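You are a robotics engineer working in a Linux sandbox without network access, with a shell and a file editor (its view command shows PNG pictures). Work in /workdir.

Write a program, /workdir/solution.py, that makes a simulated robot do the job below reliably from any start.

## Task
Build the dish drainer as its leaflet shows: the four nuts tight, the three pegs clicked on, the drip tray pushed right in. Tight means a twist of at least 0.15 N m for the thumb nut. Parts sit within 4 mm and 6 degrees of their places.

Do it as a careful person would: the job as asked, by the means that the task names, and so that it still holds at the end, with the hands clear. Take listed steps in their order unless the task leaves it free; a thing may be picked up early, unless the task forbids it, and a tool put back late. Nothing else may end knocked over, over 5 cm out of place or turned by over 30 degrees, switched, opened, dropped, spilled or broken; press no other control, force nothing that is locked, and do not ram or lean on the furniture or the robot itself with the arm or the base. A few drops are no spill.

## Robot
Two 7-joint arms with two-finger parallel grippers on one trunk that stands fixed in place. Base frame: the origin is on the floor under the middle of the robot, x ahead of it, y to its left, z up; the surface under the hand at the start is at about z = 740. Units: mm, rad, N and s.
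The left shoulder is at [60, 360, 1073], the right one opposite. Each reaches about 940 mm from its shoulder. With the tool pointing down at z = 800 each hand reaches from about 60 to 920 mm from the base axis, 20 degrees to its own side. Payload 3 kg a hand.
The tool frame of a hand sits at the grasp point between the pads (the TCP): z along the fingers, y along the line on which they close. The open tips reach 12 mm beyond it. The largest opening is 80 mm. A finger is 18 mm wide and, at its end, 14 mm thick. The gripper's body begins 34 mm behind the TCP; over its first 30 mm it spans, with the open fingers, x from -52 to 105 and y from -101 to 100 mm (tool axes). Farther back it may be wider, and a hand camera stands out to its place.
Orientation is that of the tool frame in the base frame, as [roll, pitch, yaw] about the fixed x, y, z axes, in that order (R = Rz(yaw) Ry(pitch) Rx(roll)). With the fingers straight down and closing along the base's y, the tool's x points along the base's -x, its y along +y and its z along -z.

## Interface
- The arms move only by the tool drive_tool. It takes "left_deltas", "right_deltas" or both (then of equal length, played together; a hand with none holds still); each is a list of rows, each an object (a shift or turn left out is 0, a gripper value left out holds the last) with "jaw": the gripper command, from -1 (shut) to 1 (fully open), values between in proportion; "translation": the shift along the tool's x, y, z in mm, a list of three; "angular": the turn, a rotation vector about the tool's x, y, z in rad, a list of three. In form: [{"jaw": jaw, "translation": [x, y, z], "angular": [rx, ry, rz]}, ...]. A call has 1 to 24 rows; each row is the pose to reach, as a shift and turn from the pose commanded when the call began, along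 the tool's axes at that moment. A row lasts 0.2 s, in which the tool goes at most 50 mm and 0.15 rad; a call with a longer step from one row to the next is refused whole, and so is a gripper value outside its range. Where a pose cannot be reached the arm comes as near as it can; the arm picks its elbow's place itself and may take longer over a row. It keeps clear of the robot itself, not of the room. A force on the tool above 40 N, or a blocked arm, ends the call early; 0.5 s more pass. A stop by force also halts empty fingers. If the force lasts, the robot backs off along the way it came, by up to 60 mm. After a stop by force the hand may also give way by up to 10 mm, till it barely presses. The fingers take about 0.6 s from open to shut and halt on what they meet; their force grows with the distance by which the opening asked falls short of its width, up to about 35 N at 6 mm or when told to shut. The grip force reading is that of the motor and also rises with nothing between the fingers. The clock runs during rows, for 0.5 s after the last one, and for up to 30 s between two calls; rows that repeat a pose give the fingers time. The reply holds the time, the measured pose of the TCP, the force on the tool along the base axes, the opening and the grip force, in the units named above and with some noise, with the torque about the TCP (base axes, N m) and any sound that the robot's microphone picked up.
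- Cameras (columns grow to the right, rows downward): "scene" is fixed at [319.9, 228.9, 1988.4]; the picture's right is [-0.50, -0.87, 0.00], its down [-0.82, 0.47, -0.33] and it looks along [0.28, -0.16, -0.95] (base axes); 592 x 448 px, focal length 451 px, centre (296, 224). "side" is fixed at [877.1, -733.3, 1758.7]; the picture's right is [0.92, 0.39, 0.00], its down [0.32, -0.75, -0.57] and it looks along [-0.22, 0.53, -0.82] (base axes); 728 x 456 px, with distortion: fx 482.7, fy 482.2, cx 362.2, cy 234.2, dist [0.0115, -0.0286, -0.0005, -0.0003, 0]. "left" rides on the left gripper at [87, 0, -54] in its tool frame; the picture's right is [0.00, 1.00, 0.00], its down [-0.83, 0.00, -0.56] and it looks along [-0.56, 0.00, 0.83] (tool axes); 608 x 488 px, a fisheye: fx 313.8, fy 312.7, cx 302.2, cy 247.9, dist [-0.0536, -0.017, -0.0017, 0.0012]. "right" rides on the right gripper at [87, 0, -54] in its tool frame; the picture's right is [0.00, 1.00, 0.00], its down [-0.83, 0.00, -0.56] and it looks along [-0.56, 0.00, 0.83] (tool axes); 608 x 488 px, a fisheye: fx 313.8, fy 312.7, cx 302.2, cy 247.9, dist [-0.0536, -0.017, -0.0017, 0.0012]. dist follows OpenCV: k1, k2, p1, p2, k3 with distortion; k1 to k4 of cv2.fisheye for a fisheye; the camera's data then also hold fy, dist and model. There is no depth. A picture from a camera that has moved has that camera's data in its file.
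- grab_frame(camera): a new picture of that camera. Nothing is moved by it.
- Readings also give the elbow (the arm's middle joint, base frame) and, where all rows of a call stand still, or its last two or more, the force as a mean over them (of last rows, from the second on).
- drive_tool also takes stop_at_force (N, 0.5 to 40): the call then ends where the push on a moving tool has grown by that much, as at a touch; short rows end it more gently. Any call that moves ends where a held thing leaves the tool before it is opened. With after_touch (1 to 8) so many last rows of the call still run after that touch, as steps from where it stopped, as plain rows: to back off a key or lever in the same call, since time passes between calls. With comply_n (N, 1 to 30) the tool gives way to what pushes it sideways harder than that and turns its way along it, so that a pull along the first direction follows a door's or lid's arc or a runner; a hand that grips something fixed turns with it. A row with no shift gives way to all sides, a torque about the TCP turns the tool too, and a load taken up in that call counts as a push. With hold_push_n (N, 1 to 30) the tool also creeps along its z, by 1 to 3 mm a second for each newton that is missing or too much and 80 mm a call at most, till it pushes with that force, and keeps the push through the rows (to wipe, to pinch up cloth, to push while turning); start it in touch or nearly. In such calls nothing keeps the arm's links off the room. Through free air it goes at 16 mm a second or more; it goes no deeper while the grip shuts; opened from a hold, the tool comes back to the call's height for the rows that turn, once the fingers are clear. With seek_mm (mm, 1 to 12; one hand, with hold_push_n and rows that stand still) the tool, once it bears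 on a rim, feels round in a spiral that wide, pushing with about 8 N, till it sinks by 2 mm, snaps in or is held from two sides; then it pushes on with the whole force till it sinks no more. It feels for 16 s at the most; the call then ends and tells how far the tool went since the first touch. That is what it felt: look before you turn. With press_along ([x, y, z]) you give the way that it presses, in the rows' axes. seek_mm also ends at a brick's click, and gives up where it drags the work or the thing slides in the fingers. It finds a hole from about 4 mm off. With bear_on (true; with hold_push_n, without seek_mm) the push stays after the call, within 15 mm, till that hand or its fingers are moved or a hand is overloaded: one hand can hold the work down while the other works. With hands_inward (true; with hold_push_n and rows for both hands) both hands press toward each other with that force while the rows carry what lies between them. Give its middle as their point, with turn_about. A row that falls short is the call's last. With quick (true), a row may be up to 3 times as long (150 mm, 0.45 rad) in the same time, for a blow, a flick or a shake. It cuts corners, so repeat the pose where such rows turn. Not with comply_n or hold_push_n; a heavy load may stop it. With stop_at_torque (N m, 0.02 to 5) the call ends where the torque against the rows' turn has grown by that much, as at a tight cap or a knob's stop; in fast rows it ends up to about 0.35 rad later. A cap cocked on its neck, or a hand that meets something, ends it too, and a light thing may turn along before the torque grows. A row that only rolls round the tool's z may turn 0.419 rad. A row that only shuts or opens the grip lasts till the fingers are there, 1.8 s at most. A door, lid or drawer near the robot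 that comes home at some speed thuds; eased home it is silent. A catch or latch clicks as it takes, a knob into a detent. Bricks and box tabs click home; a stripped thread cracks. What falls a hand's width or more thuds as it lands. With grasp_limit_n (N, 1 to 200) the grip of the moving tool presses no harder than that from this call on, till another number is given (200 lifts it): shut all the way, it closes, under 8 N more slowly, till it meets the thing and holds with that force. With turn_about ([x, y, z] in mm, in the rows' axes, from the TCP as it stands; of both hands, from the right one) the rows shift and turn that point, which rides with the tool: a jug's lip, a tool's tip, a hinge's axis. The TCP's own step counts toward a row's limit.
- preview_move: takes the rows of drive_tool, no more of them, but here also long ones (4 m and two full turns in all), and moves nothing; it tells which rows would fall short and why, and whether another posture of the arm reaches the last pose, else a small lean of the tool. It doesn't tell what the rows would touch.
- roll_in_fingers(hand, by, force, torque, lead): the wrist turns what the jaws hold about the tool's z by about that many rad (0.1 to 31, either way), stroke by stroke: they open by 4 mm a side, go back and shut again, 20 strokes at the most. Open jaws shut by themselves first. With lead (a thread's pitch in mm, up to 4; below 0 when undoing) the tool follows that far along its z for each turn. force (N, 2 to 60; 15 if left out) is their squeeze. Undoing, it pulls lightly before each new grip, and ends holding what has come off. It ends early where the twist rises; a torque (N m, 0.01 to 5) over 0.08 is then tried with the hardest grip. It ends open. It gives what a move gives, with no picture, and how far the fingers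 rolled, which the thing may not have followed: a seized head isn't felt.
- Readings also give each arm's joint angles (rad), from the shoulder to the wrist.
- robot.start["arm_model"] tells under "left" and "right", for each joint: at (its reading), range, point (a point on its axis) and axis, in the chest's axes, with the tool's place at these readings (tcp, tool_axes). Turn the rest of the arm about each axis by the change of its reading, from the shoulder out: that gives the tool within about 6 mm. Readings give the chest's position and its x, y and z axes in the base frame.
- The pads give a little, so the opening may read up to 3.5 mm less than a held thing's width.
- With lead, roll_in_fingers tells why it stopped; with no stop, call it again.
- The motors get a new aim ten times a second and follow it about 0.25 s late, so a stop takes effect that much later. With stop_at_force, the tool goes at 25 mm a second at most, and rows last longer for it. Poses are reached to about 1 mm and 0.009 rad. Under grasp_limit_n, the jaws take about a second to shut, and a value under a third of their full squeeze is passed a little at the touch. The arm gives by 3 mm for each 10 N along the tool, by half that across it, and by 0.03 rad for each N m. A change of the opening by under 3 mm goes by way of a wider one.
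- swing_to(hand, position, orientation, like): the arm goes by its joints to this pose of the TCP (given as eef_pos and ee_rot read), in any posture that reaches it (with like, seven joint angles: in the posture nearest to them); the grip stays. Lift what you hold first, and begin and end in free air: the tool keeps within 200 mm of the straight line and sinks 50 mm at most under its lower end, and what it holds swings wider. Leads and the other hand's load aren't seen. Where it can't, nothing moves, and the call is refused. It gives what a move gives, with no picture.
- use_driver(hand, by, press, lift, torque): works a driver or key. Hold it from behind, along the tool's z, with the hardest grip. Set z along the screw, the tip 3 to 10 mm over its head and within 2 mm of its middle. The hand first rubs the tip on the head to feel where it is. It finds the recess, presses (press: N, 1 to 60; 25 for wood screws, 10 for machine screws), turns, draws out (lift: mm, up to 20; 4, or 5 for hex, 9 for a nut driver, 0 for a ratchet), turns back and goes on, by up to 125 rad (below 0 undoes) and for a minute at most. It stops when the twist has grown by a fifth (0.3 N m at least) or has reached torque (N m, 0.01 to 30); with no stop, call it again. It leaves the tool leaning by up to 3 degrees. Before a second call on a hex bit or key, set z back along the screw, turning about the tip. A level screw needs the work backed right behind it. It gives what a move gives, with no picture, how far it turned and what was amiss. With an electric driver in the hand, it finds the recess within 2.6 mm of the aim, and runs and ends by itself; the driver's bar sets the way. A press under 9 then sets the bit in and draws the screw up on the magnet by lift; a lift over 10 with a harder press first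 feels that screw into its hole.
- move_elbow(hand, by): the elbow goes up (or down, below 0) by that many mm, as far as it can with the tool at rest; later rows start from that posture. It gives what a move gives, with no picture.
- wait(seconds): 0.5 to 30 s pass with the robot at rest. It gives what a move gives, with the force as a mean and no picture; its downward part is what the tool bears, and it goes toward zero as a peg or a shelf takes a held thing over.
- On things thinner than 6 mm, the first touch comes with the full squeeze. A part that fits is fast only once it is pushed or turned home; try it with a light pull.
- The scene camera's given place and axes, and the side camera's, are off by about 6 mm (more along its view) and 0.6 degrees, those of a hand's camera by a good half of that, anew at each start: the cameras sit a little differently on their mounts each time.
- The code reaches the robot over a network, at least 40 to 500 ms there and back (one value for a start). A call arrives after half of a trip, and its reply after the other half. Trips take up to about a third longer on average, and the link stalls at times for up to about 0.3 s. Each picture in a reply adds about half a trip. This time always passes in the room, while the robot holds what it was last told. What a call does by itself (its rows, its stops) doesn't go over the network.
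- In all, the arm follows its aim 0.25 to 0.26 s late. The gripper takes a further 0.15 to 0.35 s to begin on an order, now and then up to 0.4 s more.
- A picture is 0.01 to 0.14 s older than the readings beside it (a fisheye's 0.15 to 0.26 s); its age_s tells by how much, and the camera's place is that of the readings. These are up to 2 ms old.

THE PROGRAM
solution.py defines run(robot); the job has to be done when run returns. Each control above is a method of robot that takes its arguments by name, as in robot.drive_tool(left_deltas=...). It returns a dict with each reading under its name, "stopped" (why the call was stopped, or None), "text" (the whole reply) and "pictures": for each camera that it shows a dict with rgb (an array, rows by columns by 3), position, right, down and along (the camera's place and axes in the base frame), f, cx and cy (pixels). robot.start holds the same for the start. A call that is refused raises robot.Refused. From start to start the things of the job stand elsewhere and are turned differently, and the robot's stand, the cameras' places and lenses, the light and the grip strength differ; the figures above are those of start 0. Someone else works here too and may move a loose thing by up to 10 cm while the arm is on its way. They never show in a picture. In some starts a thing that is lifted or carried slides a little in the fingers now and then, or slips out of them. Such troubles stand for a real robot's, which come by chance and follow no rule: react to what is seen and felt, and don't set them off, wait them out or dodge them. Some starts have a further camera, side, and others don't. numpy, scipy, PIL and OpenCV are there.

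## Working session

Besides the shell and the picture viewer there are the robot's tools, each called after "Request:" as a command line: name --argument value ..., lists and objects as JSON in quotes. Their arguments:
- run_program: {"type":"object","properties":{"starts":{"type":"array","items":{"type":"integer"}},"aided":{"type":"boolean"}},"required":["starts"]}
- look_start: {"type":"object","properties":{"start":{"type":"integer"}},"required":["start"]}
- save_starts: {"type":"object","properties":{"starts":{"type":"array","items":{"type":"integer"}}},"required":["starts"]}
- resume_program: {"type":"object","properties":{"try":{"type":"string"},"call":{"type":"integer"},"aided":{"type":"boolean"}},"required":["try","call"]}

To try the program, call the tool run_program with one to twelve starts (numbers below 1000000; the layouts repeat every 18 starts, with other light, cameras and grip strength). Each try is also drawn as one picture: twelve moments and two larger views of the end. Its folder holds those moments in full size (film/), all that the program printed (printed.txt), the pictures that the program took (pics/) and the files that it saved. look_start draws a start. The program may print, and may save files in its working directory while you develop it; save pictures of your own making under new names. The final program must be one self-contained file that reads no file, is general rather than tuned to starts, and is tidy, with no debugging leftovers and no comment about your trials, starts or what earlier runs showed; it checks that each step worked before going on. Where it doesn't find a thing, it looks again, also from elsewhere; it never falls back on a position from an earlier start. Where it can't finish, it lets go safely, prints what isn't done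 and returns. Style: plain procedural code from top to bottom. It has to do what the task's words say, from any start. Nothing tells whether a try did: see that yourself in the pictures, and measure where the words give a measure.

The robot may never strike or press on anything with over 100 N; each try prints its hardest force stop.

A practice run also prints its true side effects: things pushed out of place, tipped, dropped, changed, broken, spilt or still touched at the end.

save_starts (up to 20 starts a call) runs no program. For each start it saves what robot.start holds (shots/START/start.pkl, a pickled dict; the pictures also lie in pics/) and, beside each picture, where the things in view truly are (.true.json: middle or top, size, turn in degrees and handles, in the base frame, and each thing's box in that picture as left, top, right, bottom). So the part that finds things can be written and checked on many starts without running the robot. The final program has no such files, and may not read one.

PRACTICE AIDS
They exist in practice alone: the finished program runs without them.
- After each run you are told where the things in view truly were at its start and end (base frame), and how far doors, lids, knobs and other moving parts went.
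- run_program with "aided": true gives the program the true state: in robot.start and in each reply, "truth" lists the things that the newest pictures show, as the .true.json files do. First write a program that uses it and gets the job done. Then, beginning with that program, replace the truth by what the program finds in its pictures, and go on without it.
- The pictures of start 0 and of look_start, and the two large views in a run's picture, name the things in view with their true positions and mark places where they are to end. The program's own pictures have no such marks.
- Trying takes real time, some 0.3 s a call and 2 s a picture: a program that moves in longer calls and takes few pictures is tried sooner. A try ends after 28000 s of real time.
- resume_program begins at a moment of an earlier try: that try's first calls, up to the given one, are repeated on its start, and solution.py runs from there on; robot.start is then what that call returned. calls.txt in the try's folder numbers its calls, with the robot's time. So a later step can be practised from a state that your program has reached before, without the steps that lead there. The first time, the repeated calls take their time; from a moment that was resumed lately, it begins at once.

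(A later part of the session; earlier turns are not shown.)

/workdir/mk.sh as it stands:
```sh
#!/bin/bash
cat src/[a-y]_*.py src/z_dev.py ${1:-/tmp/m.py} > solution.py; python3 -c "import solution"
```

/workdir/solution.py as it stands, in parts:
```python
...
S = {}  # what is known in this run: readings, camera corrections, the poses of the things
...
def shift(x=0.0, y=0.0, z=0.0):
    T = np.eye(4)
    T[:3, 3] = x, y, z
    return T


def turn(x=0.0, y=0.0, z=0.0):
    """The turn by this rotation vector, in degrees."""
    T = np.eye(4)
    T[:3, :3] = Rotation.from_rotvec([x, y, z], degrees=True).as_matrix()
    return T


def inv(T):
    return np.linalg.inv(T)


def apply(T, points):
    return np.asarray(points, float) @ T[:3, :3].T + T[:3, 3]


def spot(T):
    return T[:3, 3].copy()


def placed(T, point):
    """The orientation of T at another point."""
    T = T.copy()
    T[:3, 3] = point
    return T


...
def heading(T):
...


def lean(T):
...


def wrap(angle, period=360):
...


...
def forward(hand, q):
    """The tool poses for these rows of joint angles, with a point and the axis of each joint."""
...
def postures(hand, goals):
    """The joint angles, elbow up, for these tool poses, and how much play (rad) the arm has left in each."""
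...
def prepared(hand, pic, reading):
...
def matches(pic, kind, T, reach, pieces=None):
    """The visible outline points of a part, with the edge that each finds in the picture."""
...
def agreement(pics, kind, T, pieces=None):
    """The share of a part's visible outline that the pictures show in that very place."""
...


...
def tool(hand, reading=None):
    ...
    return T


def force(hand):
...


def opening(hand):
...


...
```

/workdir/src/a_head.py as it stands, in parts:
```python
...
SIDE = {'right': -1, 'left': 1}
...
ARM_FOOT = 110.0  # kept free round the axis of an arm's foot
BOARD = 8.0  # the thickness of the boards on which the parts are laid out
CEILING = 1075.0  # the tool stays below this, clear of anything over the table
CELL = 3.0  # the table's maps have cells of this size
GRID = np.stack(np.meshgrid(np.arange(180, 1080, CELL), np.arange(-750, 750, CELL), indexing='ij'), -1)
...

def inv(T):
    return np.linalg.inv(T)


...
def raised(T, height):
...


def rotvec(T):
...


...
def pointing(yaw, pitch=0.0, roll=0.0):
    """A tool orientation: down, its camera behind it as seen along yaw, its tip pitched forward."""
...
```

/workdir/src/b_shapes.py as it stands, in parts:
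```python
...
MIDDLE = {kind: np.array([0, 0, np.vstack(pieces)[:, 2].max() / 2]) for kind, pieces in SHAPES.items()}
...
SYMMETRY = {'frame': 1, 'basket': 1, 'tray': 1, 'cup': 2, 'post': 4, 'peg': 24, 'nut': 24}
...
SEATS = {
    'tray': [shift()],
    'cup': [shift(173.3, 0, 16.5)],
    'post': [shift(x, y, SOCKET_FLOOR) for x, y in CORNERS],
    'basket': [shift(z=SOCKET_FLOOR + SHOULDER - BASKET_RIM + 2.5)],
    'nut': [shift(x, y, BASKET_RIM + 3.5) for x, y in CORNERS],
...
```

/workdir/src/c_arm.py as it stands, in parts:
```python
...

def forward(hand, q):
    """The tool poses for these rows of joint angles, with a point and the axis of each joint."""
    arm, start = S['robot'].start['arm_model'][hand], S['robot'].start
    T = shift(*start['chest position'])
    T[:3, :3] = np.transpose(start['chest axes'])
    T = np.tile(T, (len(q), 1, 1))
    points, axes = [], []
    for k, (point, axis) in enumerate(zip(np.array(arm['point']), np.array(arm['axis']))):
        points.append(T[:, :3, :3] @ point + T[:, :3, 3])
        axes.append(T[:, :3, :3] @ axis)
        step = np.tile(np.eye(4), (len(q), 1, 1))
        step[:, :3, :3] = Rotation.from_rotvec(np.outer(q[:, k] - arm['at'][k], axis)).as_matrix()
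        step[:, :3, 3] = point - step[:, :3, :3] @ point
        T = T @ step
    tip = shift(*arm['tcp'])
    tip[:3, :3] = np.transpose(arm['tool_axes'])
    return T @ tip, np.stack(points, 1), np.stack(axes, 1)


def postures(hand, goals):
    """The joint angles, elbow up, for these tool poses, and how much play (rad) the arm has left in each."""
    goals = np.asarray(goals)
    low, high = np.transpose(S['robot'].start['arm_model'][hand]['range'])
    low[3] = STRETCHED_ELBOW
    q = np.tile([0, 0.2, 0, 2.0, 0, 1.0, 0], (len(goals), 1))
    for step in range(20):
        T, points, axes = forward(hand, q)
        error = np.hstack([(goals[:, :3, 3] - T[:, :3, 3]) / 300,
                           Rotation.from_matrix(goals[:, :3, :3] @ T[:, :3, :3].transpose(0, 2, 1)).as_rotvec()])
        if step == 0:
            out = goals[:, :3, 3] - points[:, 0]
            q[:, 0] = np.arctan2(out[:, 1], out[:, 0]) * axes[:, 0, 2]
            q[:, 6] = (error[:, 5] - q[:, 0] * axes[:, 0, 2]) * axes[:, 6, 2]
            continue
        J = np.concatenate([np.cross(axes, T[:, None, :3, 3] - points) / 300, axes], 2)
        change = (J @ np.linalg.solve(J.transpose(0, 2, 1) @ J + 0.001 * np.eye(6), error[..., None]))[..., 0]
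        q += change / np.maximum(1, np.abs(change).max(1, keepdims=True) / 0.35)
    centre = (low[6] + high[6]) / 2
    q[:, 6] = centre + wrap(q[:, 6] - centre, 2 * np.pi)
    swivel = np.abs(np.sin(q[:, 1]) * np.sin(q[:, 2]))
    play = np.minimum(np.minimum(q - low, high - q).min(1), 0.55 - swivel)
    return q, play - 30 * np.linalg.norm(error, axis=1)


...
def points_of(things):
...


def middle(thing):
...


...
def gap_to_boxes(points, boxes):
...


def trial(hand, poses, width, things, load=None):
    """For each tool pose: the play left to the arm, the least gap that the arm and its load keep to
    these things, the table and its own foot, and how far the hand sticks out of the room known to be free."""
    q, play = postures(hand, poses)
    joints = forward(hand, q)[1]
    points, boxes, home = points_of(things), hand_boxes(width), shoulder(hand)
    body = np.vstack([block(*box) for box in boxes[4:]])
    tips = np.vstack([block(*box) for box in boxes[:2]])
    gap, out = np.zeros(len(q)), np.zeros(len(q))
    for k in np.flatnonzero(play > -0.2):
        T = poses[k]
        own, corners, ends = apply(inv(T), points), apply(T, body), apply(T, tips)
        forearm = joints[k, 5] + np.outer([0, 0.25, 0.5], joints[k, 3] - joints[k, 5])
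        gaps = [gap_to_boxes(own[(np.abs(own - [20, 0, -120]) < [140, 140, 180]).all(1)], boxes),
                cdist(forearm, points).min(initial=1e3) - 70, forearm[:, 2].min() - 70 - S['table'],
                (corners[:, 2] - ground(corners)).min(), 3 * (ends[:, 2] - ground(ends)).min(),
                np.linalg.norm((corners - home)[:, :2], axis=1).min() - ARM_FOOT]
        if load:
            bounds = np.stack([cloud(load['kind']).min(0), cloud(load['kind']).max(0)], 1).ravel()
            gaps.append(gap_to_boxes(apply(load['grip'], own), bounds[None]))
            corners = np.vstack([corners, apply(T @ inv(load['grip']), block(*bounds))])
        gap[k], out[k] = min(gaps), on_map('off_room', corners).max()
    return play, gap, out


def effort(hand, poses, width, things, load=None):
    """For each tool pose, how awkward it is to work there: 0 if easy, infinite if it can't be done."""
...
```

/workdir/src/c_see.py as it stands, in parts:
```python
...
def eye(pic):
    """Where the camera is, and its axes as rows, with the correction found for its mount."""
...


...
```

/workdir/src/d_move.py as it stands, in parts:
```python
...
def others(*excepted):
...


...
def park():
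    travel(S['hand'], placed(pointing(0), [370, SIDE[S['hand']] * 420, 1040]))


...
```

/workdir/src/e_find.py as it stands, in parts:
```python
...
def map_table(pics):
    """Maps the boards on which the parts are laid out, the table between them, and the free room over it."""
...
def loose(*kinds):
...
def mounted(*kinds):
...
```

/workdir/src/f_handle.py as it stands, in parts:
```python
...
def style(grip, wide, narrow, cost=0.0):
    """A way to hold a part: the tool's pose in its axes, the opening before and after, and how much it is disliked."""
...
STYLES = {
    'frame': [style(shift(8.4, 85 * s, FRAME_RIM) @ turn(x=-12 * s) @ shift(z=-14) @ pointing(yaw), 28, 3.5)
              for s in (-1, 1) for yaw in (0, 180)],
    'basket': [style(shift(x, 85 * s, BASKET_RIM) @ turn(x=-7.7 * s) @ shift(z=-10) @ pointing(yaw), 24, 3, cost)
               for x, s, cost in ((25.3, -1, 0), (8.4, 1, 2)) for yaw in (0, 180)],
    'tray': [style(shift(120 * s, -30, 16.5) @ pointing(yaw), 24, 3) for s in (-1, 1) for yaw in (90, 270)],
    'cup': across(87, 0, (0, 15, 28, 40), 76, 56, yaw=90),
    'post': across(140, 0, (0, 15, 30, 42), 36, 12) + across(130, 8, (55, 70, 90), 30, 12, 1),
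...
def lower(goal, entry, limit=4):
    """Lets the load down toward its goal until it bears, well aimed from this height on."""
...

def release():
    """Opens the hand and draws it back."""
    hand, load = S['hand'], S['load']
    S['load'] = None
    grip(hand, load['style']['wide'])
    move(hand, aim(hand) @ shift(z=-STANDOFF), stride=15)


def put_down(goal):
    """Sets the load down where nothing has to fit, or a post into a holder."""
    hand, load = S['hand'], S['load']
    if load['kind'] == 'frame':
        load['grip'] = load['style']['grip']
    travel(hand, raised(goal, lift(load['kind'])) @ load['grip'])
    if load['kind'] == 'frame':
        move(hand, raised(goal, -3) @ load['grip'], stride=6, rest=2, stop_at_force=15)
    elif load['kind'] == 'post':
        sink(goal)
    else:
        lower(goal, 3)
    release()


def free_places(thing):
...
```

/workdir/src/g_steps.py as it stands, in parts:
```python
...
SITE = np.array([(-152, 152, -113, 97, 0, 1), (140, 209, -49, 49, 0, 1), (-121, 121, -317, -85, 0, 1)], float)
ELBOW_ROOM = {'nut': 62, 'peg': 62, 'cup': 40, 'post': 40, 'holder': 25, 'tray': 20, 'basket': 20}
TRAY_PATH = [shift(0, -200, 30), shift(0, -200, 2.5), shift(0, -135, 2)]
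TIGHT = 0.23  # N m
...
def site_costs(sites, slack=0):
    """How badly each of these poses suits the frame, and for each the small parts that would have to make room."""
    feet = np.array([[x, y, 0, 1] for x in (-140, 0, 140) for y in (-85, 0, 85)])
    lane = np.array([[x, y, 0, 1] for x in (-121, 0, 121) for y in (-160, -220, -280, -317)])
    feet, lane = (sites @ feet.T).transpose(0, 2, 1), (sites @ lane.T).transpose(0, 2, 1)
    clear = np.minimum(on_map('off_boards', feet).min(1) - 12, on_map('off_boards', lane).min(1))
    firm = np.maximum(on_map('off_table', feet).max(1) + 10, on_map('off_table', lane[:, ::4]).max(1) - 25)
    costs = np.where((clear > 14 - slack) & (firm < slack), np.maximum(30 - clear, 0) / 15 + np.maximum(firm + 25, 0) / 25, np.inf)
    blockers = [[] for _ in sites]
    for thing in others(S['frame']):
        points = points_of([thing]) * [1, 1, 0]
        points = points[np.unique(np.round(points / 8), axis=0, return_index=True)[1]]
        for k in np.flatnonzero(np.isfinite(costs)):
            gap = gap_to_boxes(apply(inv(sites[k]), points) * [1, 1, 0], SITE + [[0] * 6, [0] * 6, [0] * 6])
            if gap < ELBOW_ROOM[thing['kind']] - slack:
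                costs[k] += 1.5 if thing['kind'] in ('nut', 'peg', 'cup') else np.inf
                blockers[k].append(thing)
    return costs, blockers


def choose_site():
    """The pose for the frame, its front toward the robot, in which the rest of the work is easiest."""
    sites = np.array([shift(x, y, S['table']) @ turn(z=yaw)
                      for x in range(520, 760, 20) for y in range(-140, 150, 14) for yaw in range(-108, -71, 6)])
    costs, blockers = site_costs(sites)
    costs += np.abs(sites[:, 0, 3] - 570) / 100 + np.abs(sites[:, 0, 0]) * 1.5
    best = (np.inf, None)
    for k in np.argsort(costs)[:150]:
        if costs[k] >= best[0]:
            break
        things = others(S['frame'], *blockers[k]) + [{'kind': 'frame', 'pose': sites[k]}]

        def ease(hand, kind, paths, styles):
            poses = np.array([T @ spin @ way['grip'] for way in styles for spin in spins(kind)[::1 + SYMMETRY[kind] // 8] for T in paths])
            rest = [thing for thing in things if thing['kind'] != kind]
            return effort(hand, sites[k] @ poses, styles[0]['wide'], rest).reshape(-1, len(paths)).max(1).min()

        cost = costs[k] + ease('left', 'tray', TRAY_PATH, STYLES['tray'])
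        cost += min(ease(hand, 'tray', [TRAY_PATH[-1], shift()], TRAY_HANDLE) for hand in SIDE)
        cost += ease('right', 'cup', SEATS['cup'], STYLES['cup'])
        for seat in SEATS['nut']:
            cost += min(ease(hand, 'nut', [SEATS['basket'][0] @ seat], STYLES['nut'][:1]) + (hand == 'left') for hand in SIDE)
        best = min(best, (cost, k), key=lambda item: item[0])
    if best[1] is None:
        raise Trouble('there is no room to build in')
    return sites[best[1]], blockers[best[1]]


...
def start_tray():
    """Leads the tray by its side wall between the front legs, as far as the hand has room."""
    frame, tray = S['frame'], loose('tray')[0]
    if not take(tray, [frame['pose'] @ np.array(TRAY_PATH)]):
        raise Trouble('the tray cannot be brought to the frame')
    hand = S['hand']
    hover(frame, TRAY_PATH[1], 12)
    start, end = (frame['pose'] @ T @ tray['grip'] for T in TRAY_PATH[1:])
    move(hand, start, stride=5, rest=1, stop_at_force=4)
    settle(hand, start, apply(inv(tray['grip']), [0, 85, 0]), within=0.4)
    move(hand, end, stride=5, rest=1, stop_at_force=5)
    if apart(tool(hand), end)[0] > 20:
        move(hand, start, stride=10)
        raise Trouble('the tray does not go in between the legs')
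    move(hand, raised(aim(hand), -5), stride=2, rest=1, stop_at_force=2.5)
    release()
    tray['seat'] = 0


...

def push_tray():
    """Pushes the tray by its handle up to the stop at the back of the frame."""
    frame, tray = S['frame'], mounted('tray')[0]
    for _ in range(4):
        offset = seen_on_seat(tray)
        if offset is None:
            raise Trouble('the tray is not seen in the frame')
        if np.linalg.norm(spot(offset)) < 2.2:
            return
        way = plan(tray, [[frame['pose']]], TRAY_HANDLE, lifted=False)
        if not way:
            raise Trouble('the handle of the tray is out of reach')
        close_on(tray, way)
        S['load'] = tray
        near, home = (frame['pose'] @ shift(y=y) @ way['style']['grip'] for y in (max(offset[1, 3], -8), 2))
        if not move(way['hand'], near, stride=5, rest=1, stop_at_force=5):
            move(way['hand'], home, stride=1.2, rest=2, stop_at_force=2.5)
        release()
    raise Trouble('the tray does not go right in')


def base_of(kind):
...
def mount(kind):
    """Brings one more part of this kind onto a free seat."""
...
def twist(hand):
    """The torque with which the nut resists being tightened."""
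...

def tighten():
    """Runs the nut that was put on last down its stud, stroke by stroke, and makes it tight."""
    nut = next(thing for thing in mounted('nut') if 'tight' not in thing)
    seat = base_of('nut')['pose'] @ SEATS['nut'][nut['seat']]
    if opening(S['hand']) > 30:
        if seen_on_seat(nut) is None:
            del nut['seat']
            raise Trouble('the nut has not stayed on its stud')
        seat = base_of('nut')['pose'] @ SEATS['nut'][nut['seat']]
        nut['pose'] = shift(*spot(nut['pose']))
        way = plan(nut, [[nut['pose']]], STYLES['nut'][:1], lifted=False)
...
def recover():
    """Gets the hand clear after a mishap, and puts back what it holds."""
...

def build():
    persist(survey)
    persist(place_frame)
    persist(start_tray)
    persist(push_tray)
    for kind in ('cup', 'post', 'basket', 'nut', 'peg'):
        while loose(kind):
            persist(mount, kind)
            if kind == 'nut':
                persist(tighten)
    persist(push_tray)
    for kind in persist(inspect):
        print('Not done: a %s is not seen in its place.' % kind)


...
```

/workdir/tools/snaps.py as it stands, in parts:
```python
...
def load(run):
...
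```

```bash
cd /workdir; python3 - <<'E'
p='src/g_steps.py'; s=open(p).read()
s=s.replace('''def build():
    persist(survey)
    persist(place_frame)
    persist(start_tray)
    persist(push_tray)
    for kind in ('cup', 'post', 'basket', 'nut', 'peg'):
        while loose(kind):
            persist(mount, kind)
            if kind == 'nut':
                persist(tighten)
    persist(push_tray)
''','''def build():
    persist(survey)
    persist(place_frame)
    persist(fit_tray)
    persist(mount, 'cup')
    while loose('post'):
        persist(mount, 'post')
    persist(mount, 'basket')
    while loose('nut'):
        persist(fit_nut)
    while loose('peg'):
        persist(mount, 'peg')
    persist(fit_tray)
''')
s=s.replace('''def push_tray():
    """Pushes the tray by its handle up to the stop at the back of the frame."""
    frame, tray = S['frame'], mounted('tray')[0]
''','''def fit_tray():
    """Starts the tray if it is still loose, and pushes it by its handle up to the stop at the back of the frame."""
    if loose('tray'):
        start_tray()
    frame, tray = S['frame'], mounted('tray')[0]
''')
s=s.replace('''def tighten():
    """Runs the nut that was put on last down its stud, stroke by stroke, and makes it tight."""
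''','''def fit_nut():
    """Puts one more nut on its stud, runs it down stroke by stroke, and makes it tight."""
    if all('tight' in thing for thing in mounted('nut')):
        mount('nut')
''')
s=s.replace("SITE + [[0] * 6, [0] * 6, [0] * 6]","SITE")
open(p,'w').write(s)
E
cat > src/z_dev.py <<'E'

import pickle, time, sys
np.set_printoptions(suppress=True, linewidth=200, precision=2)
L, R = 'left', 'right'
ORIGIN = {'drainer frame': (-28.5, 0, -36), 'drainer drip tray': (0, 16, -12), 'upper basket': (0, 8.5, -26.3), 'drainer cutlery cup': (0, 0, -50),
          'square post': (0, 0, -83.5), 'thumb nut': (0, 0, -9.4), 'glass peg': (0, 0, -31)}
KIND = {'drainer frame': 'frame', 'drainer drip tray': 'tray', 'upper basket': 'basket', 'drainer cutlery cup': 'cup', 'square post': 'post', 'thumb nut': 'nut', 'glass peg': 'peg'}
def truth(name, T=None):
    out = []
    for t in T or S['robot'].start['truth']:
        if name in t['name'] and t['name'] in ORIGIN:
            P = shift(*t['centre']) @ turn(z=t['yaw']) @ shift(*ORIGIN[t['name']]); P[2, 3] = t['foot_top_z'][0]; out.append(P)
    return out
def pp(T): return '%s y%.1f t%s' % (spot(T).round(1), heading(T), np.degrees(np.arcsin(np.clip(T[:2, 2], -1, 1))).round(1))
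def now(): return '%6.1f #%d' % (S['reading']['time_s'], S.get('calls', 0))
def log(*a): print(now(), '  ' * S.get('depth', 0), *a)
def true_near(thing):
    c = middle(thing); T = [t for t in S.get('truth', []) if KIND.get(t['name']) == thing['kind']]
    if not T: return ''
    t = min(T, key=lambda t: np.linalg.norm(t['centre'] - c)); o = -np.array(ORIGIN[t['name']])
    return 'ERR %s y%.0f tilt %s' % ((apply(thing['pose'], o) - t['centre']).round(1), wrap(heading(thing['pose']) - t['yaw'], 360 / SYMMETRY[thing['kind']]), t['tilt'])
def wrapped(name, before=None, after=None, nest=False):
    f = globals()[name]
    def g(*a, **k):
        if before: before(*a, **k)
        S['depth'] = S.get('depth', 0) + nest
        try: r = f(*a, **k)
        finally: S['depth'] = S.get('depth', 0) - nest
        if after: after(r, *a, **k)
        return r
    globals()[name] = g
def _called(r, name, **k):
    t = S['reading']['text']; h = S['hand']
    extra = [l for l in t.split('\n') if not l.startswith(('stopped', 'left_', 'right_', 'chest', 'time', 'truth', 'left joints', 'right joints'))]
    if (r and not any(w in r for w in ('force on the tool changed', 'torque grew'))) or extra: log('!', name, (r or '')[:230], extra, spot(tool(h)), force(h))
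def _count(*a, **k): S['calls'] = S.get('calls', 0) + 1
wrapped('call', _count, _called)
_prepared = prepared
def picture(hand):
    _count(); r = S['robot'].grab_frame(camera=hand); S['truth'] = r.get('truth', [])
    pic = prepared(hand, r['pictures'][hand], S['reading'])
    with open('shot_%04d.pkl' % S['calls'], 'wb') as f:
        pickle.dump({'pic': {k: v for k, v in r['pictures'][hand].items() if k != 'rgb'}, 'png': cv2.imencode('.png', pic['rgb'])[1], 'hand': hand, 'truth': S['truth'],
                     'read': {k: v for k, v in S['reading'].items() if k not in ('pictures', 'truth')},
                     'S': {k: S.get(k) for k in ('mount', 'things', 'load', 'frame', 'table', 'calibrated', 'neutral', 'hand')}}, f)
    return pic
def checkpoint(step, *a):
    log('==', step.__name__, *a)
    with open('state_%04d.pkl' % S.get('calls', 0), 'wb') as f:
        pickle.dump({k: v for k, v in S.items() if k not in ('robot', 'reading', 'clouds', 'truth')}, f)
wrapped('persist', checkpoint)
wrapped('calibrate', None, lambda r, pics: log('calibrated', pp(S['frame']['pose']), {h: (m * [1, 1, 1, 1e3, 1e3, 1e3]).round(1) for h, m in S['mount'].items()}))
wrapped('search', None, lambda r, kind, *a: log('found', kind, [pp(t['pose']) for t in r]))
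wrapped('choose_site', None, lambda r: log('site', pp(r[0]), [t['kind'] for t in r[1]]))
wrapped('locate', None, lambda r, t: log('located', t['kind'], pp(t['pose']), '%.2f' % agreement(r, t['kind'], t['pose']), true_near(t)))
wrapped('find_again', lambda t: log('FIND AGAIN', t['kind']))
wrapped('locate_drainer', lambda: log('LOCATE DRAINER'))
wrapped('set_aside', lambda t: log('set aside', t['kind']), nest=True)
wrapped('recover', lambda: log('RECOVER'), nest=True)
def _closed(r, t, way):
    G = way['style']['grip']; log('closed', way['hand'], t['kind'], 'cost %.1f' % way['cost'], 'pitch %.0f' % (180 - lean(G)), 'w', opening(way['hand']), 'path', way['path'])
wrapped('close_on', None, _closed)
def _regard0(): S['g0'] = S['load']['pose']
wrapped('regard', _regard0, lambda r: log('regard', pp(inv(S['g0']) @ S['load']['pose']) if S['g0'] is not S['load']['pose'] else 'same', '%.2f' % agreement(r, S['load']['kind'], S['load']['pose']), true_near(S['load'])))
def _follow0(pics): S['f0'] = S['frame']['pose']
wrapped('follow_drainer', _follow0, lambda r, pics: log('drainer', pp(inv(S['f0']) @ S['frame']['pose']) if r else 'NOT SEEN', len(pics)))
wrapped('lower', None, lambda r, goal, *a: log('lowered', pp(inv(goal) @ S['load']['pose']), force(S['hand']), bool(S['reading']['stopped'])))
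wrapped('click_on', None, lambda r, goal: log('clicked', r, pp(inv(goal) @ S['load']['pose']), force(S['hand'])))
wrapped('seen_on_seat', None, lambda r, t: log('on seat', t['kind'], 'NOT SEEN' if r is None else pp(r), true_near(t)))
def _rolled(r, hand, angle, down=0, regrip=False, **k):
    j = S['reading'][hand + '_joint angles'][6]
    if not regrip: S['turned'] = S.get('turned', 0) + abs(j - S['j0'])
    if r: log('roll stopped', '%.1f' % S['turned'], spot(tool(hand)), force(hand), S['reading'][hand + '_moment'])
wrapped('roll', lambda hand, *a, **k: S.update(j0=S['reading'][hand + '_joint angles'][6]), _rolled)
wrapped('make_tight', None, lambda r, hand: log('tight', r, 'turned %.1f' % S.pop('turned', 0), 'twist %.2f' % twist(hand), spot(tool(hand)), force(hand)))
E
echo > /tmp/m0.py; ./mk.sh /tmp/m0.py
cat > tools/dev.py <<'E'
import sys,pickle,types,time,glob,os
sys.path.insert(0,'/workdir'); sys.path.insert(0,'/workdir/tools')
from solution import *
import solution
from snaps import load
from mont import mont
START0=pickle.load(open('/workdir/shots/0/start.pkl','rb'))
S.update(mount={L:np.zeros(6),R:np.zeros(6)},calibrated=True,clouds={},table=740.0,things=[],load=None,hand=R,robot=types.SimpleNamespace(start=START0),reading=START0)
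def pics_of(run,*names):
    D=load(run); out=[]
    for k,d in D.items():
        if not names or any(n in k for n in names):
            if 'mount' in d: S['mount']=dict(d['mount'])
            p=prepared(d['pic']['hand'],d['pic'],d['read']); p['name']=k; out.append(p)
    return out
def shot(run,n,state=True):
    """picture number n (call number) of a run; restores the state of that moment"""
    d=pickle.load(open(f'/workdir/runs/{run}/shot_{n:04d}.pkl','rb'))
    if state: S.update(d['S']); S['reading']=d['read']; S['truth']=d['truth']
    p=prepared(d['hand'],dict(d['pic'],rgb=cv2.imdecode(d['png'],1)),d['read']); p['name']=f'{run} {n}'; p['truth']=d['truth']
    return p
def shots(run,a=0,b=9999): return [n for n in sorted(int(f[-8:-4]) for f in glob.glob(f'/workdir/runs/{run}/shot_*.pkl')) if a<=n<=b]
def restore(run,n):
    k=max(int(f[-8:-4]) for f in glob.glob(f'/workdir/runs/{run}/state_*.pkl') if int(f[-8:-4])<=n)
    S.update(pickle.load(open(f'/workdir/runs/{run}/state_{k:04d}.pkl','rb')))
def draw(pic,items,size=None,zoom=2,reach=2.5):
    im=cv2.resize((255*(pic['rgb']/255.)**0.75).astype(np.uint8),None,fx=zoom,fy=zoom,interpolation=cv2.INTER_CUBIC); allp=[]
    for kind,T in items:
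        if kind=='holder': continue
        m=matches(pic,kind,T,reach)
        for px,o,f in zip(m['pixel'],m['offset'],m['found']):
            c=(0,255,0) if f and abs(o)<1.3 else (255,0,0)
            x,y=np.round((px+.5)*zoom-.5).astype(int); im[max(y,0):y+1+(zoom>2),max(x,0):x+1+(zoom>2)]=c
        allp.append(m['pixel'])
    if size:
        P=np.vstack(allp+[np.zeros((0,2))]); c=(P.min(0)+P.max(0))/2*zoom if len(P) else np.array([300,240])*zoom
        x=int(np.clip(c[0]-size/2,0,im.shape[1]-size)); y=int(np.clip(c[1]-size/2,0,im.shape[0]-size)); im=im[y:y+size,x:x+size]
    return np.ascontiguousarray(im[::-1,::-1])
STARTS=(0,1,2,4,5,7,9,10,11,13,15,16)
def true_of(run):
    T=pickle.load(open(run+'/truth.pkl','rb'))
    return [{'kind':KIND[n],'pose':P} for n in KIND for P in truth(n,T)]
def calibrated(s,*names):
    S['calibrated']=True
    run=f'runs/020_start{s}'; pics=pics_of(run,*names); S['mount']=dict(pickle.load(open('tools/mounts.pkl','rb'))[s][0])
    return pics,true_of(run)
E
cat > tools/fake.py <<'E'
"""kinematic dry run of the planner"""
from dev import *
import solution as sol
class Fake:
    class Refused(Exception): pass
    def __init__(s):
        s.start=dict(START0); s.r={k:v for k,v in START0.items() if k!='pictures'}; s.T={h:tool(h,START0) for h in SIDE}; s.total=0; s.narrow=0
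    def drive_tool(s,**k):
        h=L if 'left_deltas' in k else R; rows=k[h+'_deltas']; r=s.r=dict(s.r); assert 1<=len(rows)<=24
        pt,pa=np.zeros(3),np.zeros(3)
        for row in rows:
            t,a=np.array(row.get('translation',[0,0,0])),np.array(row.get('angular',[0,0,0]))
            d=(Rotation.from_rotvec(pa).inv()*Rotation.from_rotvec(a)).magnitude()
            assert np.linalg.norm(t-pt)<=50 and d<=(0.419 if not a[:2].any() else 0.15),(t-pt,d)
            pt,pa=t,a
            if 'jaw' in row: r[h+'_gripper_width']=max((row['jaw']+1)*40,s.narrow if row['jaw']==-1 else 0)
        s.T[h]=s.T[h]@placed(turn(*np.degrees(a)),t); q,play=postures(h,[s.T[h]])
        if play[0]<0.0: print('   PLAY',h,pp(s.T[h]),play,q)
        r[h+'_eef_pos']=spot(s.T[h]).tolist(); r[h+'_ee_rot']=Rotation.from_matrix(s.T[h][:3,:3]).as_euler('xyz').tolist(); r[h+'_joint angles']=q[0].tolist()
        r[h+'_elbow']=forward(h,q)[1][0,3].tolist(); r['time_s']+=len(rows)*0.2+0.9; r['stopped']=None; r['text']='heard: snap' if k.get('stop_at_force')==13 else ''
        r[h+'_moment']=[0,0,0.3]
        if 'stop_at_torque' in k:
            s.total+=a[2]
            if s.total>38: s.total=0; r['stopped']='torque grew'
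        return r
def dry(st):
    pics,things=calibrated(st,'survey','calib'); rob=Fake()
    S.update(robot=rob,reading=rob.r,things=things,frame=things[0],load=None,hand=L,floor=740,aim={h:tool(h,START0) for h in SIDE},calls=0)
    map_table(pics)
    S['things']+=[{'kind':'holder','pose':t['pose']} for t in loose('post')]
    for t in loose('nut','peg'): t['pose']=shift(*spot(t['pose']))
    if st==10:
        for t in loose('nut','peg'):
            if t['pose'][1,3]>-200: t['pose']=shift(*middle(t)[:2],740+(12.8 if t['kind']=='nut' else 10.7))@turn(z=LYING[t['kind']])@turn(y=90)@shift(*-MIDDLE[t['kind']])
    sol.survey=lambda:None
    build()
LYING={'nut':40,'peg':100}
sol.picture=lambda h:{'tool':tool(h)}; sol.unhidden=lambda p,t:p; sol.agreement=lambda *a:1.0; sol.fit=lambda pics,kind,T,*a,**k:T
sol.pose_near=lambda pics,kind,T,*a:(T,1.0)
_c=sol.close_on
def co(t,way): S['robot'].narrow=way['style']['narrow']; _c(t,way)
sol.close_on=co
_l=sol.lower
def lo(goal,entry,limit=4): _l(goal,entry-4,limit)
os.chdir('/workdir')
sol.persist=lambda step,*a: (log('==',step.__name__,*a),step(*a))[1] if not S.get('retry') else None
def persist(step,*a):
    log('==',step.__name__,*a)
    for k in range(3):
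        try: return step(*a)
        except Trouble as e: print('SETBACK',e); sol.recover()
    raise Trouble
sol.persist=persist
_s=sol.seen_on_seat
def ss(t):
    if t['kind']!='tray': t['pose']=base_of(t['kind'])['pose']@SEATS[t['kind']][t['seat']]@shift(z=5*(t['kind']=='nut' and 'tight' not in t))
    return _s(t)
sol.seen_on_seat=ss
if __name__=='__main__':
    for st in map(int,sys.argv[1:]):
        t0=time.time(); print('######',st)
        try: dry(st)
        except Trouble: print('FAILED',st)
        print('###### cpu',time.time()-t0,'sim',S['reading']['time_s'])
E
timeout 550 python3 tools/fake.py 1 2>&1 | grep -v "regard\|drainer \|lowered\|on seat" | cut -c1-200 | head -90
```

```text
###### 1
   0.0 #0  == <lambda>
   0.0 #0  == place_frame
   0.0 #0  site [560.  28. 740.] y-78.0 t[0. 0.] []
   3.5 #1  ! drive_tool  [''] [ 370.  420. 1040.] [ 0.  -0.3 -1.2]
   6.6 #2  ! drive_tool  [''] [501.25 -38.52 945.59] [-0.8 -0.1 -0.5]
  10.5 #3  ! drive_tool  [''] [501.25  45.35 945.59] [-0.8 -0.1 -0.5]
  10.5 #3  located frame [551.2   3.4 740. ] y-13.0 t[0. 0.] 1.00 
  16.2 #4  ! drive_tool  [''] [568.49  85.37 891.41] [-0.8 -0.1 -0.5]
  18.5 #5  ! drive_tool  [''] [580.22  91.64 841.41] [-0.8 -0.1 -0.5]
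  21.2 #6  ! drive_tool  [''] [577.88  81.51 792.51] [-0.8 -0.1 -0.5]
  22.7 #7  ! drive_tool  [''] [577.88  81.51 792.51] [-0.8 -0.1 -0.5]
  22.7 #7  closed right frame cost 0.3 pitch 12 w 3.5 path 0
  25.6 #8  ! drive_tool  [''] [577.88  81.51 857.51] [-0.8 -0.1 -0.5]
  31.3 #9  ! drive_tool  [''] [642.04  36.85 857.51] [-0.8 -0.1 -0.5]
  32.4 #10  ! drive_tool  [''] [642.04  36.85 857.51] [-0.8 -0.1 -0.5]
  36.7 #11  ! drive_tool  [''] [642.04  36.85 789.51] [-0.8 -0.1 -0.5]
  38.2 #12  ! drive_tool  [''] [642.04  36.85 789.51] [-0.8 -0.1 -0.5]
  40.5 #13  ! drive_tool  [''] [652.21  39.01 838.41] [-0.8 -0.1 -0.5]
  43.0 #14  ! drive_tool  [''] [571.33 -36.25 945.59] [-0.8 -0.1 -0.5]
  47.3 #15  ! drive_tool  [''] [494.76  28.   945.59] [-0.8 -0.1 -0.5]
  47.3 #15  located frame [560.  28. 740.] y-78.0 t[0. 0.] 1.00 
  47.3 #15  == fit_tray
  51.4 #16  ! drive_tool  [''] [ 370. -420. 1040.] [-0.8 -0.1 -0.5]
  55.3 #17  ! drive_tool  [''] [442.02 419.24 912.55] [ 0.  -0.3 -1.2]
  59.6 #18  ! drive_tool  [''] [505.39 366.06 912.55] [ 0.  -0.3 -1.2]
  59.6 #18  located tray [451.4 366.1 748. ] y-175.0 t[0. 0.] 1.00 
  65.3 #19  ! drive_tool  [''] [ 374.95  418.87 1035.43] [ 0.  -0.3 -1.2]
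  66.8 #20  ! drive_tool  [''] [ 370.  420. 1040.] [ 0.  -0.3 -1.2]
  72.5 #21  ! drive_tool  [''] [529.89  42.52 896.69] [-0.8 -0.1 -0.5]
  76.8 #22  ! drive_tool  [''] [329.24 385.49 814.5 ] [-0.8 -0.1 -0.5]
  79.5 #23  ! drive_tool  [''] [329.24 385.49 764.5 ] [-0.8 -0.1 -0.5]
  81.0 #24  ! drive_tool  [''] [329.24 385.49 764.5 ] [-0.8 -0.1 -0.5]
  81.0 #24  closed right tray cost 2.9 pitch 0 w 3 path 0
  83.5 #25  ! drive_tool  [''] [329.24 385.49 809.5 ] [-0.8 -0.1 -0.5]
  89.2 #26  ! drive_tool  [''] [396.16 202.28 896.  ] [-0.8 -0.1 -0.5]
  94.9 #27  ! drive_tool  [''] [400.09 -12.43 896.  ] [-0.8 -0.1 -0.5]
 100.4 #28  ! drive_tool  [''] [ 359.98 -137.2   771.  ] [-0.8 -0.1 -0.5]
 102.7 #29  ! drive_tool  [''] [ 359.98 -137.2   759.  ] [-0.8 -0.1 -0.5]
 107.2 #30  ! drive_tool  [''] [ 423.56 -123.68  758.5 ] [-0.8 -0.1 -0.5]
 109.5 #31  ! drive_tool  [''] [ 423.56 -123.68  753.5 ] [-0.8 -0.1 -0.5]
 111.0 #32  ! drive_tool  [''] [ 423.56 -123.68  753.5 ] [-0.8 -0.1 -0.5]
 113.3 #33  ! drive_tool  [''] [ 423.56 -123.68  803.5 ] [-0.8 -0.1 -0.5]
 116.0 #34  ! drive_tool  [''] [377.21 -18.54 901.55] [-0.8 -0.1 -0.5]
 119.9 #35  ! drive_tool  [''] [437.33 -53.25 901.55] [-0.8 -0.1 -0.5]
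SETBACK the handle of the tray is out of reach
 119.9 #35  RECOVER
 122.0 #36    ! drive_tool  [''] [437.33 -53.25 926.55] [-0.8 -0.1 -0.5]
 123.3 #37  ! drive_tool  [''] [437.33 -53.25 901.55] [-0.8 -0.1 -0.5]
 127.6 #38  ! drive_tool  [''] [373.95  -0.07 901.55] [-0.8 -0.1 -0.5]
SETBACK the handle of the tray is out of reach
 127.6 #38  RECOVER
 129.7 #39    ! drive_tool  [''] [373.95  -0.07 926.55] [-0.8 -0.1 -0.5]
 131.0 #40  ! drive_tool  [''] [373.95  -0.07 901.55] [-0.8 -0.1 -0.5]
 135.3 #41  ! drive_tool  [''] [437.33 -53.25 901.55] [-0.8 -0.1 -0.5]
SETBACK the handle of the tray is out of reach
 135.3 #41  RECOVER
 137.4 #42    ! drive_tool  [''] [437.33 -53.25 926.55] [-0.8 -0.1 -0.5]
FAILED 1
###### cpu 71.68094992637634 sim 137.4
```

```bash
cd /workdir; cat > /tmp/t1.py <<'E'
import sys; sys.path.insert(0,'/workdir/tools')
from dev import *
import pickle
LAY=pickle.load(open('tools/layouts.pkl','rb'))
styles={}
for s in (-1,1):
    for y in (-50,-30,-10):
        for pitch in (0,18,-18):
            styles['%+d y%d p%d'%(s,y,pitch)]=shift(120*s,y,16.5+abs(pitch)/12)@pointing(90,pitch)
for x in (-55,0,55):
    for yaw in (0,180): styles['F x%d %d'%(x,yaw)]=shift(x,-83.5,16.5)@pointing(yaw)
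for st in range(18):
    T=LAY[st]; names=[t['name'] for t in T]
    things=[{'kind':KIND[n],'pose':P} for n in ('drainer drip tray','upper basket') for P in truth(n,T)]
    if len(things)<2: print(st,'missing'); continue
    S.update(off_boards=np.full(GRID.shape[:2],-50.),off_room=np.maximum(GRID[...,1]-560,0))
    tray=things[0]; P=np.array([tray['pose']@G for G in styles.values()])
    c=np.max([effort(L,Q,22,things[1:]) for Q in (P,raised(P,50))],0)
    print(st,pp(tray['pose'])[:30],' | '.join('%s %.1f'%(k,v) for v,k in sorted(zip(c,styles))[:7]))
E
python3 /tmp/t1.py
```

```text
0 [582.9 369.3 748. ] y-111.0 t[ +1 y-10 p0 0.3 | +1 y-30 p0 0.3 | +1 y-50 p0 0.3 | F x-55 180 0.3 | F x0 0 0.3 | F x0 180 0.3 | F x55 0 0.3
1 [451.4 366.1 748. ] y-175.0 t[ F x-55 180 0.3 | F x0 0 0.4 | F x0 180 0.4 | F x-55 0 1.0 | F x55 0 1.3 | F x55 180 1.3 | -1 y-50 p18 2.4
2 [611.9 296.  748. ] y4.0 t[0.  F x-55 0 0.3 | F x-55 180 0.3 | F x0 0 0.3 | F x0 180 0.3 | F x55 0 0.3 | F x55 180 0.3 | -1 y-10 p-18 0.6
3 [469.9 378.4 748. ] y-85.0 t[0 +1 y-10 p0 0.3 | +1 y-30 p0 0.3 | +1 y-50 p0 0.5 | +1 y-10 p-18 0.6 | +1 y-30 p-18 0.6 | +1 y-50 p-18 0.6 | +1 y-10 p18 1.1
4 [395.3 358.1 748. ] y79.0 t[0. F x-55 0 0.3 | F x-55 180 0.3 | F x0 0 0.3 | F x0 180 0.3 | -1 y-10 p18 0.6 | -1 y-30 p18 0.6 | -1 y-50 p18 0.6
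5 [374.2 390.  748. ] y68.0 t[0. F x0 180 0.4 | F x0 0 0.4 | -1 y-50 p18 0.6 | -1 y-30 p18 1.0 | -1 y-10 p18 1.3 | F x-55 180 1.4 | F x-55 0 1.4
6 [414.9 417.1 748. ] y-173.0 t[ -1 y-50 p-18 2.6 | F x-55 180 2.9 | F x0 180 3.1 | -1 y-10 p18 3.1 | F x0 0 3.3 | F x-55 0 3.4 | -1 y-50 p0 3.5
7 [402.1 520.5 748. ] y-15.0 t[0 F x55 0 0.6 | +1 y-50 p0 1.0 | F x0 0 1.5 | F x55 180 2.0 | +1 y-50 p-18 2.8 | +1 y-30 p18 3.1 | -1 y-50 p-18 6.1
8 [494.9 439.1 748. ] y-97.0 t[0 +1 y-10 p0 0.3 | +1 y-30 p0 0.4 | +1 y-10 p-18 0.6 | +1 y-30 p-18 0.6 | +1 y-50 p-18 0.6 | F x-55 180 0.6 | +1 y-50 p0 0.8
9 [371.8 392.5 748. ] y-81.0 t[0 +1 y-10 p-18 0.6 | +1 y-30 p-18 1.0 | +1 y-50 p-18 1.3 | +1 y-10 p0 1.5 | +1 y-30 p0 1.8 | -1 y-10 p-18 3.9 | -1 y-30 p-18 4.1
10 [431.  489.6 748. ] y-88.0 t[0 +1 y-10 p-18 0.6 | +1 y-30 p-18 0.6 | +1 y-50 p-18 0.7 | +1 y-10 p0 0.9 | +1 y-30 p0 1.2 | +1 y-50 p0 1.6 | F x0 180 1.8
11 [464.  344.9 748. ] y-94.0 t[0 +1 y-10 p0 0.3 | +1 y-30 p0 0.5 | +1 y-10 p-18 0.6 | +1 y-30 p-18 0.6 | +1 y-50 p-18 0.6 | +1 y-50 p0 0.8 | -1 y-10 p0 0.8
12 [399.  347.4 748. ] y-92.0 t[0 +1 y-10 p-18 0.6 | +1 y-30 p-18 0.6 | +1 y-50 p-18 1.0 | -1 y-10 p-18 1.1 | +1 y-10 p0 1.1 | -1 y-30 p-18 1.1 | +1 y-30 p0 1.5
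13 [385.  442.7 748. ] y-91.0 t[0 +1 y-10 p-18 0.9 | +1 y-30 p-18 1.3 | +1 y-50 p-18 1.6 | +1 y-10 p0 1.7 | -1 y-10 p-18 5.9 | -1 y-30 p-18 5.9 | -1 y-50 p-18 5.9
14 [365.6 248.  748. ] y-178.0 t[ -1 y-30 p0 1.0 | F x-55 180 1.0 | F x-55 0 1.1 | -1 y-50 p-18 1.6 | -1 y-10 p18 1.8 | -1 y-30 p18 2.0 | +1 y-10 p-18 inf
15 [500.  438.4 748. ] y-92.0 t[0 +1 y-10 p0 0.3 | +1 y-30 p0 0.3 | +1 y-50 p0 0.5 | +1 y-10 p-18 0.6 | +1 y-30 p-18 0.6 | +1 y-50 p-18 0.6 | F x-55 180 0.6
16 [447.6 230.4 748. ] y-103.0 t[ +1 y-10 p0 0.3 | +1 y-30 p0 0.3 | -1 y-10 p0 0.3 | +1 y-50 p0 0.4 | -1 y-30 p0 0.5 | +1 y-10 p-18 0.6 | +1 y-30 p-18 0.6
17 [457. 365. 748.] y-90.0 t[0. 0 +1 y-10 p0 0.3 | +1 y-30 p0 0.5 | +1 y-10 p-18 0.6 | +1 y-30 p-18 0.6 | +1 y-50 p-18 0.6 | +1 y-50 p0 0.9 | +1 y-10 p18 1.5
```

```bash
cd /workdir; python3 - <<'E'
p='src/a_head.py'; s=open(p).read()
s=s.replace('''CEILING = 1075.0  # the tool stays below this, clear of anything over the table
''','''CEILING = 1075.0  # over the table the tool stays below this, clear of anything that hangs there
PARKED = np.array([330.0, 430.0, 1130.0])  # where the idle hand waits, on its own side
''')
open(p,'w').write(s)
p='src/d_move.py'; s=open(p).read()
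s=s.replace('''[370, SIDE[S['hand']] * 420, 1040]''','''PARKED * [1, SIDE[S['hand']], 1]''')
open(p,'w').write(s)
p='src/c_arm.py'; s=open(p).read()
s=s.replace('''                np.linalg.norm((corners - home)[:, :2], axis=1).min() - ARM_FOOT]''','''                np.linalg.norm((corners - home)[:, :2], axis=1).min() - ARM_FOOT,
                np.linalg.norm(joints[k, 5, :2] - PARKED[:2] * [1, -SIDE[hand]]) - 240]''')
s=s.replace("these things, the table and its own foot,","these things, the table, its own foot and the idle hand,")
open(p,'w').write(s)

p='src/f_handle.py'; s=open(p).read()
s=s.replace('''    'tray': [style(shift(120 * s, -30, 16.5) @ pointing(yaw), 24, 3) for s in (-1, 1) for yaw in (90, 270)],
''','''    'tray': [style(shift(119.5 * s, y, 16.5 + abs(pitch) / 12) @ pointing(90, pitch), 20, 3, abs(y + 30) / 100 + abs(pitch) / 30)
             for s in (-1, 1) for y in (-50, -30, -10) for pitch in (-18, 0, 18)]
            + [style(shift(x, -83.5, 17) @ pointing(yaw), 18, 3, 0.4 + abs(x) / 100) for x in (-55, 0, 55) for yaw in (0, 180)],
''')
s=s.replace('''        lower(goal, 3)
    release()
''','''        lower(goal, 3)
    release()
    load['pose'] = goal
''')
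open(p,'w').write(s)

p='src/g_steps.py'; s=open(p).read()
i=s.index("    blockers = [[] for _ in sites]"); j=s.index("def choose_site")
s=s[:i]+'''    blockers = [[] for _ in sites]
    for thing in others(S['frame']):
        points = points_of([thing]) * [1, 1, 0]
        points = points[np.unique(np.round(points / 15), axis=0, return_index=True)[1]]
        for k in np.flatnonzero(np.isfinite(costs)):
            if gap_to_boxes((points - spot(sites[k]) * [1, 1, 0]) @ sites[k, :3, :3], SITE) < ELBOW_ROOM[thing['kind']] - slack:
                costs[k] += 1.5 if thing['kind'] in ('nut', 'peg', 'cup') else np.inf
                blockers[k].append(thing)
    return costs, blockers


'''+s[j:]
s=s.replace("shift(0, -135, 2)]","shift(0, -155, 2)]")
s=s.replace('''    start, end = (frame['pose'] @ T @ tray['grip'] for T in TRAY_PATH[1:])
''','''    stages = np.array([frame['pose'] @ shift(0, y, 2) for y in range(-200, -99, 5)])
    room = np.isfinite(effort(hand, stages @ tray['grip'], 20, others(tray))) & (trial(hand, stages @ tray['grip'], 20, [frame])[1] > 10)
    goal = stages[max(np.cumprod(room).sum() - 1, 9)]
    start, end = stages[0] @ tray['grip'], goal @ tray['grip']
''')
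s=s.replace('''    release()
    tray['seat'] = 0
''','''    release()
    tray.update(seat=0, pose=raised(goal, -2))
''')
s=s.replace("ease('left', 'tray', TRAY_PATH, STYLES['tray'])","ease('left', 'tray', TRAY_PATH, STYLES['tray'][4::9])")
open(p,'w').write(s)
p='src/z_dev.py'; s=open(p).read()
s=s.replace("if not l.startswith(('stopped',","if l and not l.startswith(('stopped',")
open(p,'w').write(s)
E
./mk.sh /tmp/m0.py; export OMP_NUM_THREADS=1 OPENBLAS_NUM_THREADS=1
timeout 550 python3 -m cProfile -o /tmp/prof tools/fake.py 1 2>&1 | grep -v "regard\|drainer \|lowered\|on seat\|located\|roll st\|heard" | cut -c1-200 | head -90; python3 -c "
import pstats; pstats.Stats('/tmp/prof').sort_stats('cumtime').print_stats('solution',14)" | tail -20 | cut -c1-150
```

```text
###### 1
   0.0 #0  == <lambda>
   0.0 #0  == place_frame
   0.0 #0  site [560.  28. 740.] y-78.0 t[0. 0.] []
  22.9 #7  closed right frame cost 0.3 pitch 12 w 3.5 path 0
  47.5 #15  == fit_tray
  66.9 #21  closed left tray cost 0.9 pitch 0 w 3 path 0
SETBACK the handle of the tray is out of reach
 104.2 #32  RECOVER
SETBACK the handle of the tray is out of reach
 111.9 #35  RECOVER
SETBACK the handle of the tray is out of reach
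 119.2 #38  RECOVER
FAILED 1
###### cpu 134.53043580055237 sim 121.29999999999997
   List reduced from 2492 to 117 due to restriction <'solution'>
   List reduced from 117 to 14 due to restriction <14>

   ncalls  tottime  percall  cumtime  percall filename:lineno(function)
        1    0.000    0.000  133.121  133.121 /workdir/solution.py:1513(build)
    58/30    0.001    0.000  124.081    4.136 /workdir/solution.py:1565(g)
     2030    5.924    0.003  122.877    0.061 /workdir/solution.py:288(trial)
     1985    0.150    0.000  116.368    0.059 /workdir/solution.py:314(effort)
        1    0.000    0.000  116.173  116.173 /workdir/solution.py:1279(place_frame)
        1    0.028    0.028  110.536  110.536 /workdir/solution.py:1251(choose_site)
     1800    0.204    0.000  109.714    0.061 /workdir/solution.py:1263(ease)
     2113   13.782    0.007   91.934    0.044 /workdir/solution.py:214(postures)
     1800    0.037    0.000   68.435    0.038 /workdir/solution.py:1272(<genexpr>)
    46416   27.204    0.001   50.872    0.001 /workdir/solution.py:195(forward)
      450    0.004    0.000   17.985    0.040 /workdir/solution.py:1269(<genexpr>)
        3    0.000    0.000   16.795    5.598 /workdir/solution.py:1333(fit_tray)
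        6    0.035    0.006   11.865    1.978 /workdir/solution.py:697(views)
        2    0.000    0.000   10.624    5.312 /workdir/solution.py:1098(take)
```

```bash
cd /workdir; python3 - <<'E'
p='src/c_arm.py'; s=open(p).read()
i=s.index("def forward"); j=s.index("def postures")
s=s[:i]+'''def forward(hand, q):
    """The tool poses for these rows of joint angles, with a point and the axis of each joint."""
    arm, start = S['robot'].start['arm_model'][hand], S['robot'].start
    point, axis = np.array(arm['point']), np.array(arm['axis'])
    twist = np.zeros((7, 4, 4))
    twist[:, :3, :3], twist[:, :3, 3] = np.cross(np.eye(3), axis[:, None]), np.cross(point, axis)
    angle = (q - arm['at']).T[:, :, None, None]
    links = np.eye(4) + np.sin(angle) * twist[:, None] + (1 - np.cos(angle)) * (twist @ twist)[:, None]
    T = framed(start['chest position'], start['chest axes'])
    for k in range(7):
        T = links[k] = T @ links[k]
    points = np.einsum('knij,kj->nki', links[..., :3, :3], point) + links[..., :3, 3].transpose(1, 0, 2)
    return T @ framed(arm['tcp'], arm['tool_axes']), points, np.einsum('knij,kj->nki', links[..., :3, :3], axis)


'''+s[j:]
s=s.replace('''        error = np.hstack([(goals[:, :3, 3] - T[:, :3, 3]) / 300,
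                           Rotation.from_matrix(goals[:, :3, :3] @ T[:, :3, :3].transpose(0, 2, 1)).as_rotvec()])
''','''        error = np.hstack([(goals[:, :3, 3] - T[:, :3, 3]) / 300, rotvec(goals @ T.transpose(0, 2, 1) - 0 * T)])
''') if 0 else s
s=s.replace('''        J = np.concatenate(''','''        if np.abs(error).max() < 2e-5:
            break
        J = np.concatenate(''')
open(p,'w').write(s)
p='src/a_head.py'; s=open(p).read()
s=s.replace('''def inv(T):''','''def framed(origin, axes):
    T = shift(*origin)
    T[:3, :3] = np.transpose(axes)
    return T


def inv(T):''')
open(p,'w').write(s)
E
./mk.sh /tmp/m0.py; cat > /tmp/t2.py <<'E'
import sys; sys.path.insert(0,'/workdir/tools')
from dev import *
import scipy; print(scipy.__version__)
for h in SIDE:
    print(pp(forward(h,np.array([START0[h+'_joint angles']]))[0][0]),START0[h+'_eef_pos'])
P=np.array([placed(pointing(y,20),[500,-100,800]) for y in range(0,360,40)])
t=time.time()
for k in range(20): q,pl=postures(R,P)
print((time.time()-t)/20,pl)
import cProfile; cProfile.run('for k in range(20): postures(R,P)','/tmp/prof')
import pstats; pstats.Stats('/tmp/prof').sort_stats('tottime').print_stats(6)
F=shift(560,28,740)@turn(z=-78)
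S.update(off_boards=np.full(GRID.shape[:2],50.),off_room=np.zeros(GRID.shape[:2]))
for w in TRAY_HANDLE:
  for h in SIDE:
    P=np.array([F@shift(y=y)@w['grip']@shift(z=z) for y,z in((-135,0),(-135,-50),(0,0))])
    print(h,trial(h,P,70,[{'kind':'frame','pose':F}]))
E
python3 /tmp/t2.py | cut -c1-170
```

```text
1.16.1
[ 501.3 -303.1 1059.5] y61.0 t[-0.1 -0. ] [501.4, -303.1, 1060.1]
[ 600.6  136.2 1052.1] y-5.5 t[-0.1  0. ] [600.9, 136.5, 1052.4]
0.009986913204193116 [ 0.35  0.42  0.4   0.49  0.52  0.55  0.18 -0.25  0.12]
Mon Dec 21 18:34:30 2026    /tmp/prof

         69163 function calls in 0.260 seconds

   Ordered by: internal time
   List reduced from 99 to 6 due to restriction <6>

   ncalls  tottime  percall  cumtime  percall filename:lineno(function)
       20    0.046    0.002    0.260    0.013 /workdir/solution.py:216(postures)
      160    0.032    0.000    0.116    0.001 /workdir/solution.py:201(forward)
      320    0.015    0.000    0.015    0.000 {built-in method numpy._core._multiarray_umath.c_einsum}


right (array([ 0.04, -0.08,  0.3 ]), array([ 9.44, 68.21,  2.67]), array([0., 0., 0.]))
left (array([-0.06, -0.03,  0.33]), array([ 9.44, 68.21,  2.67]), array([0., 0., 0.]))
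right (array([ 0.18, -0.17,  0.13]), array([ 8.31, 53.77,  7.83]), array([0., 0., 0.]))
left (array([-0.26, -0.23,  0.07]), array([0.  , 0.  , 7.83]), array([0., 0., 0.]))
right (array([ 0.28,  0.02, -0.06]), array([-3.48, 38.93, -3.48]), array([0., 0., 0.]))
left (array([-0.1 , -0.17, -0.22]), array([-3.48, 38.93,  0.  ]), array([0., 0., 0.]))
```

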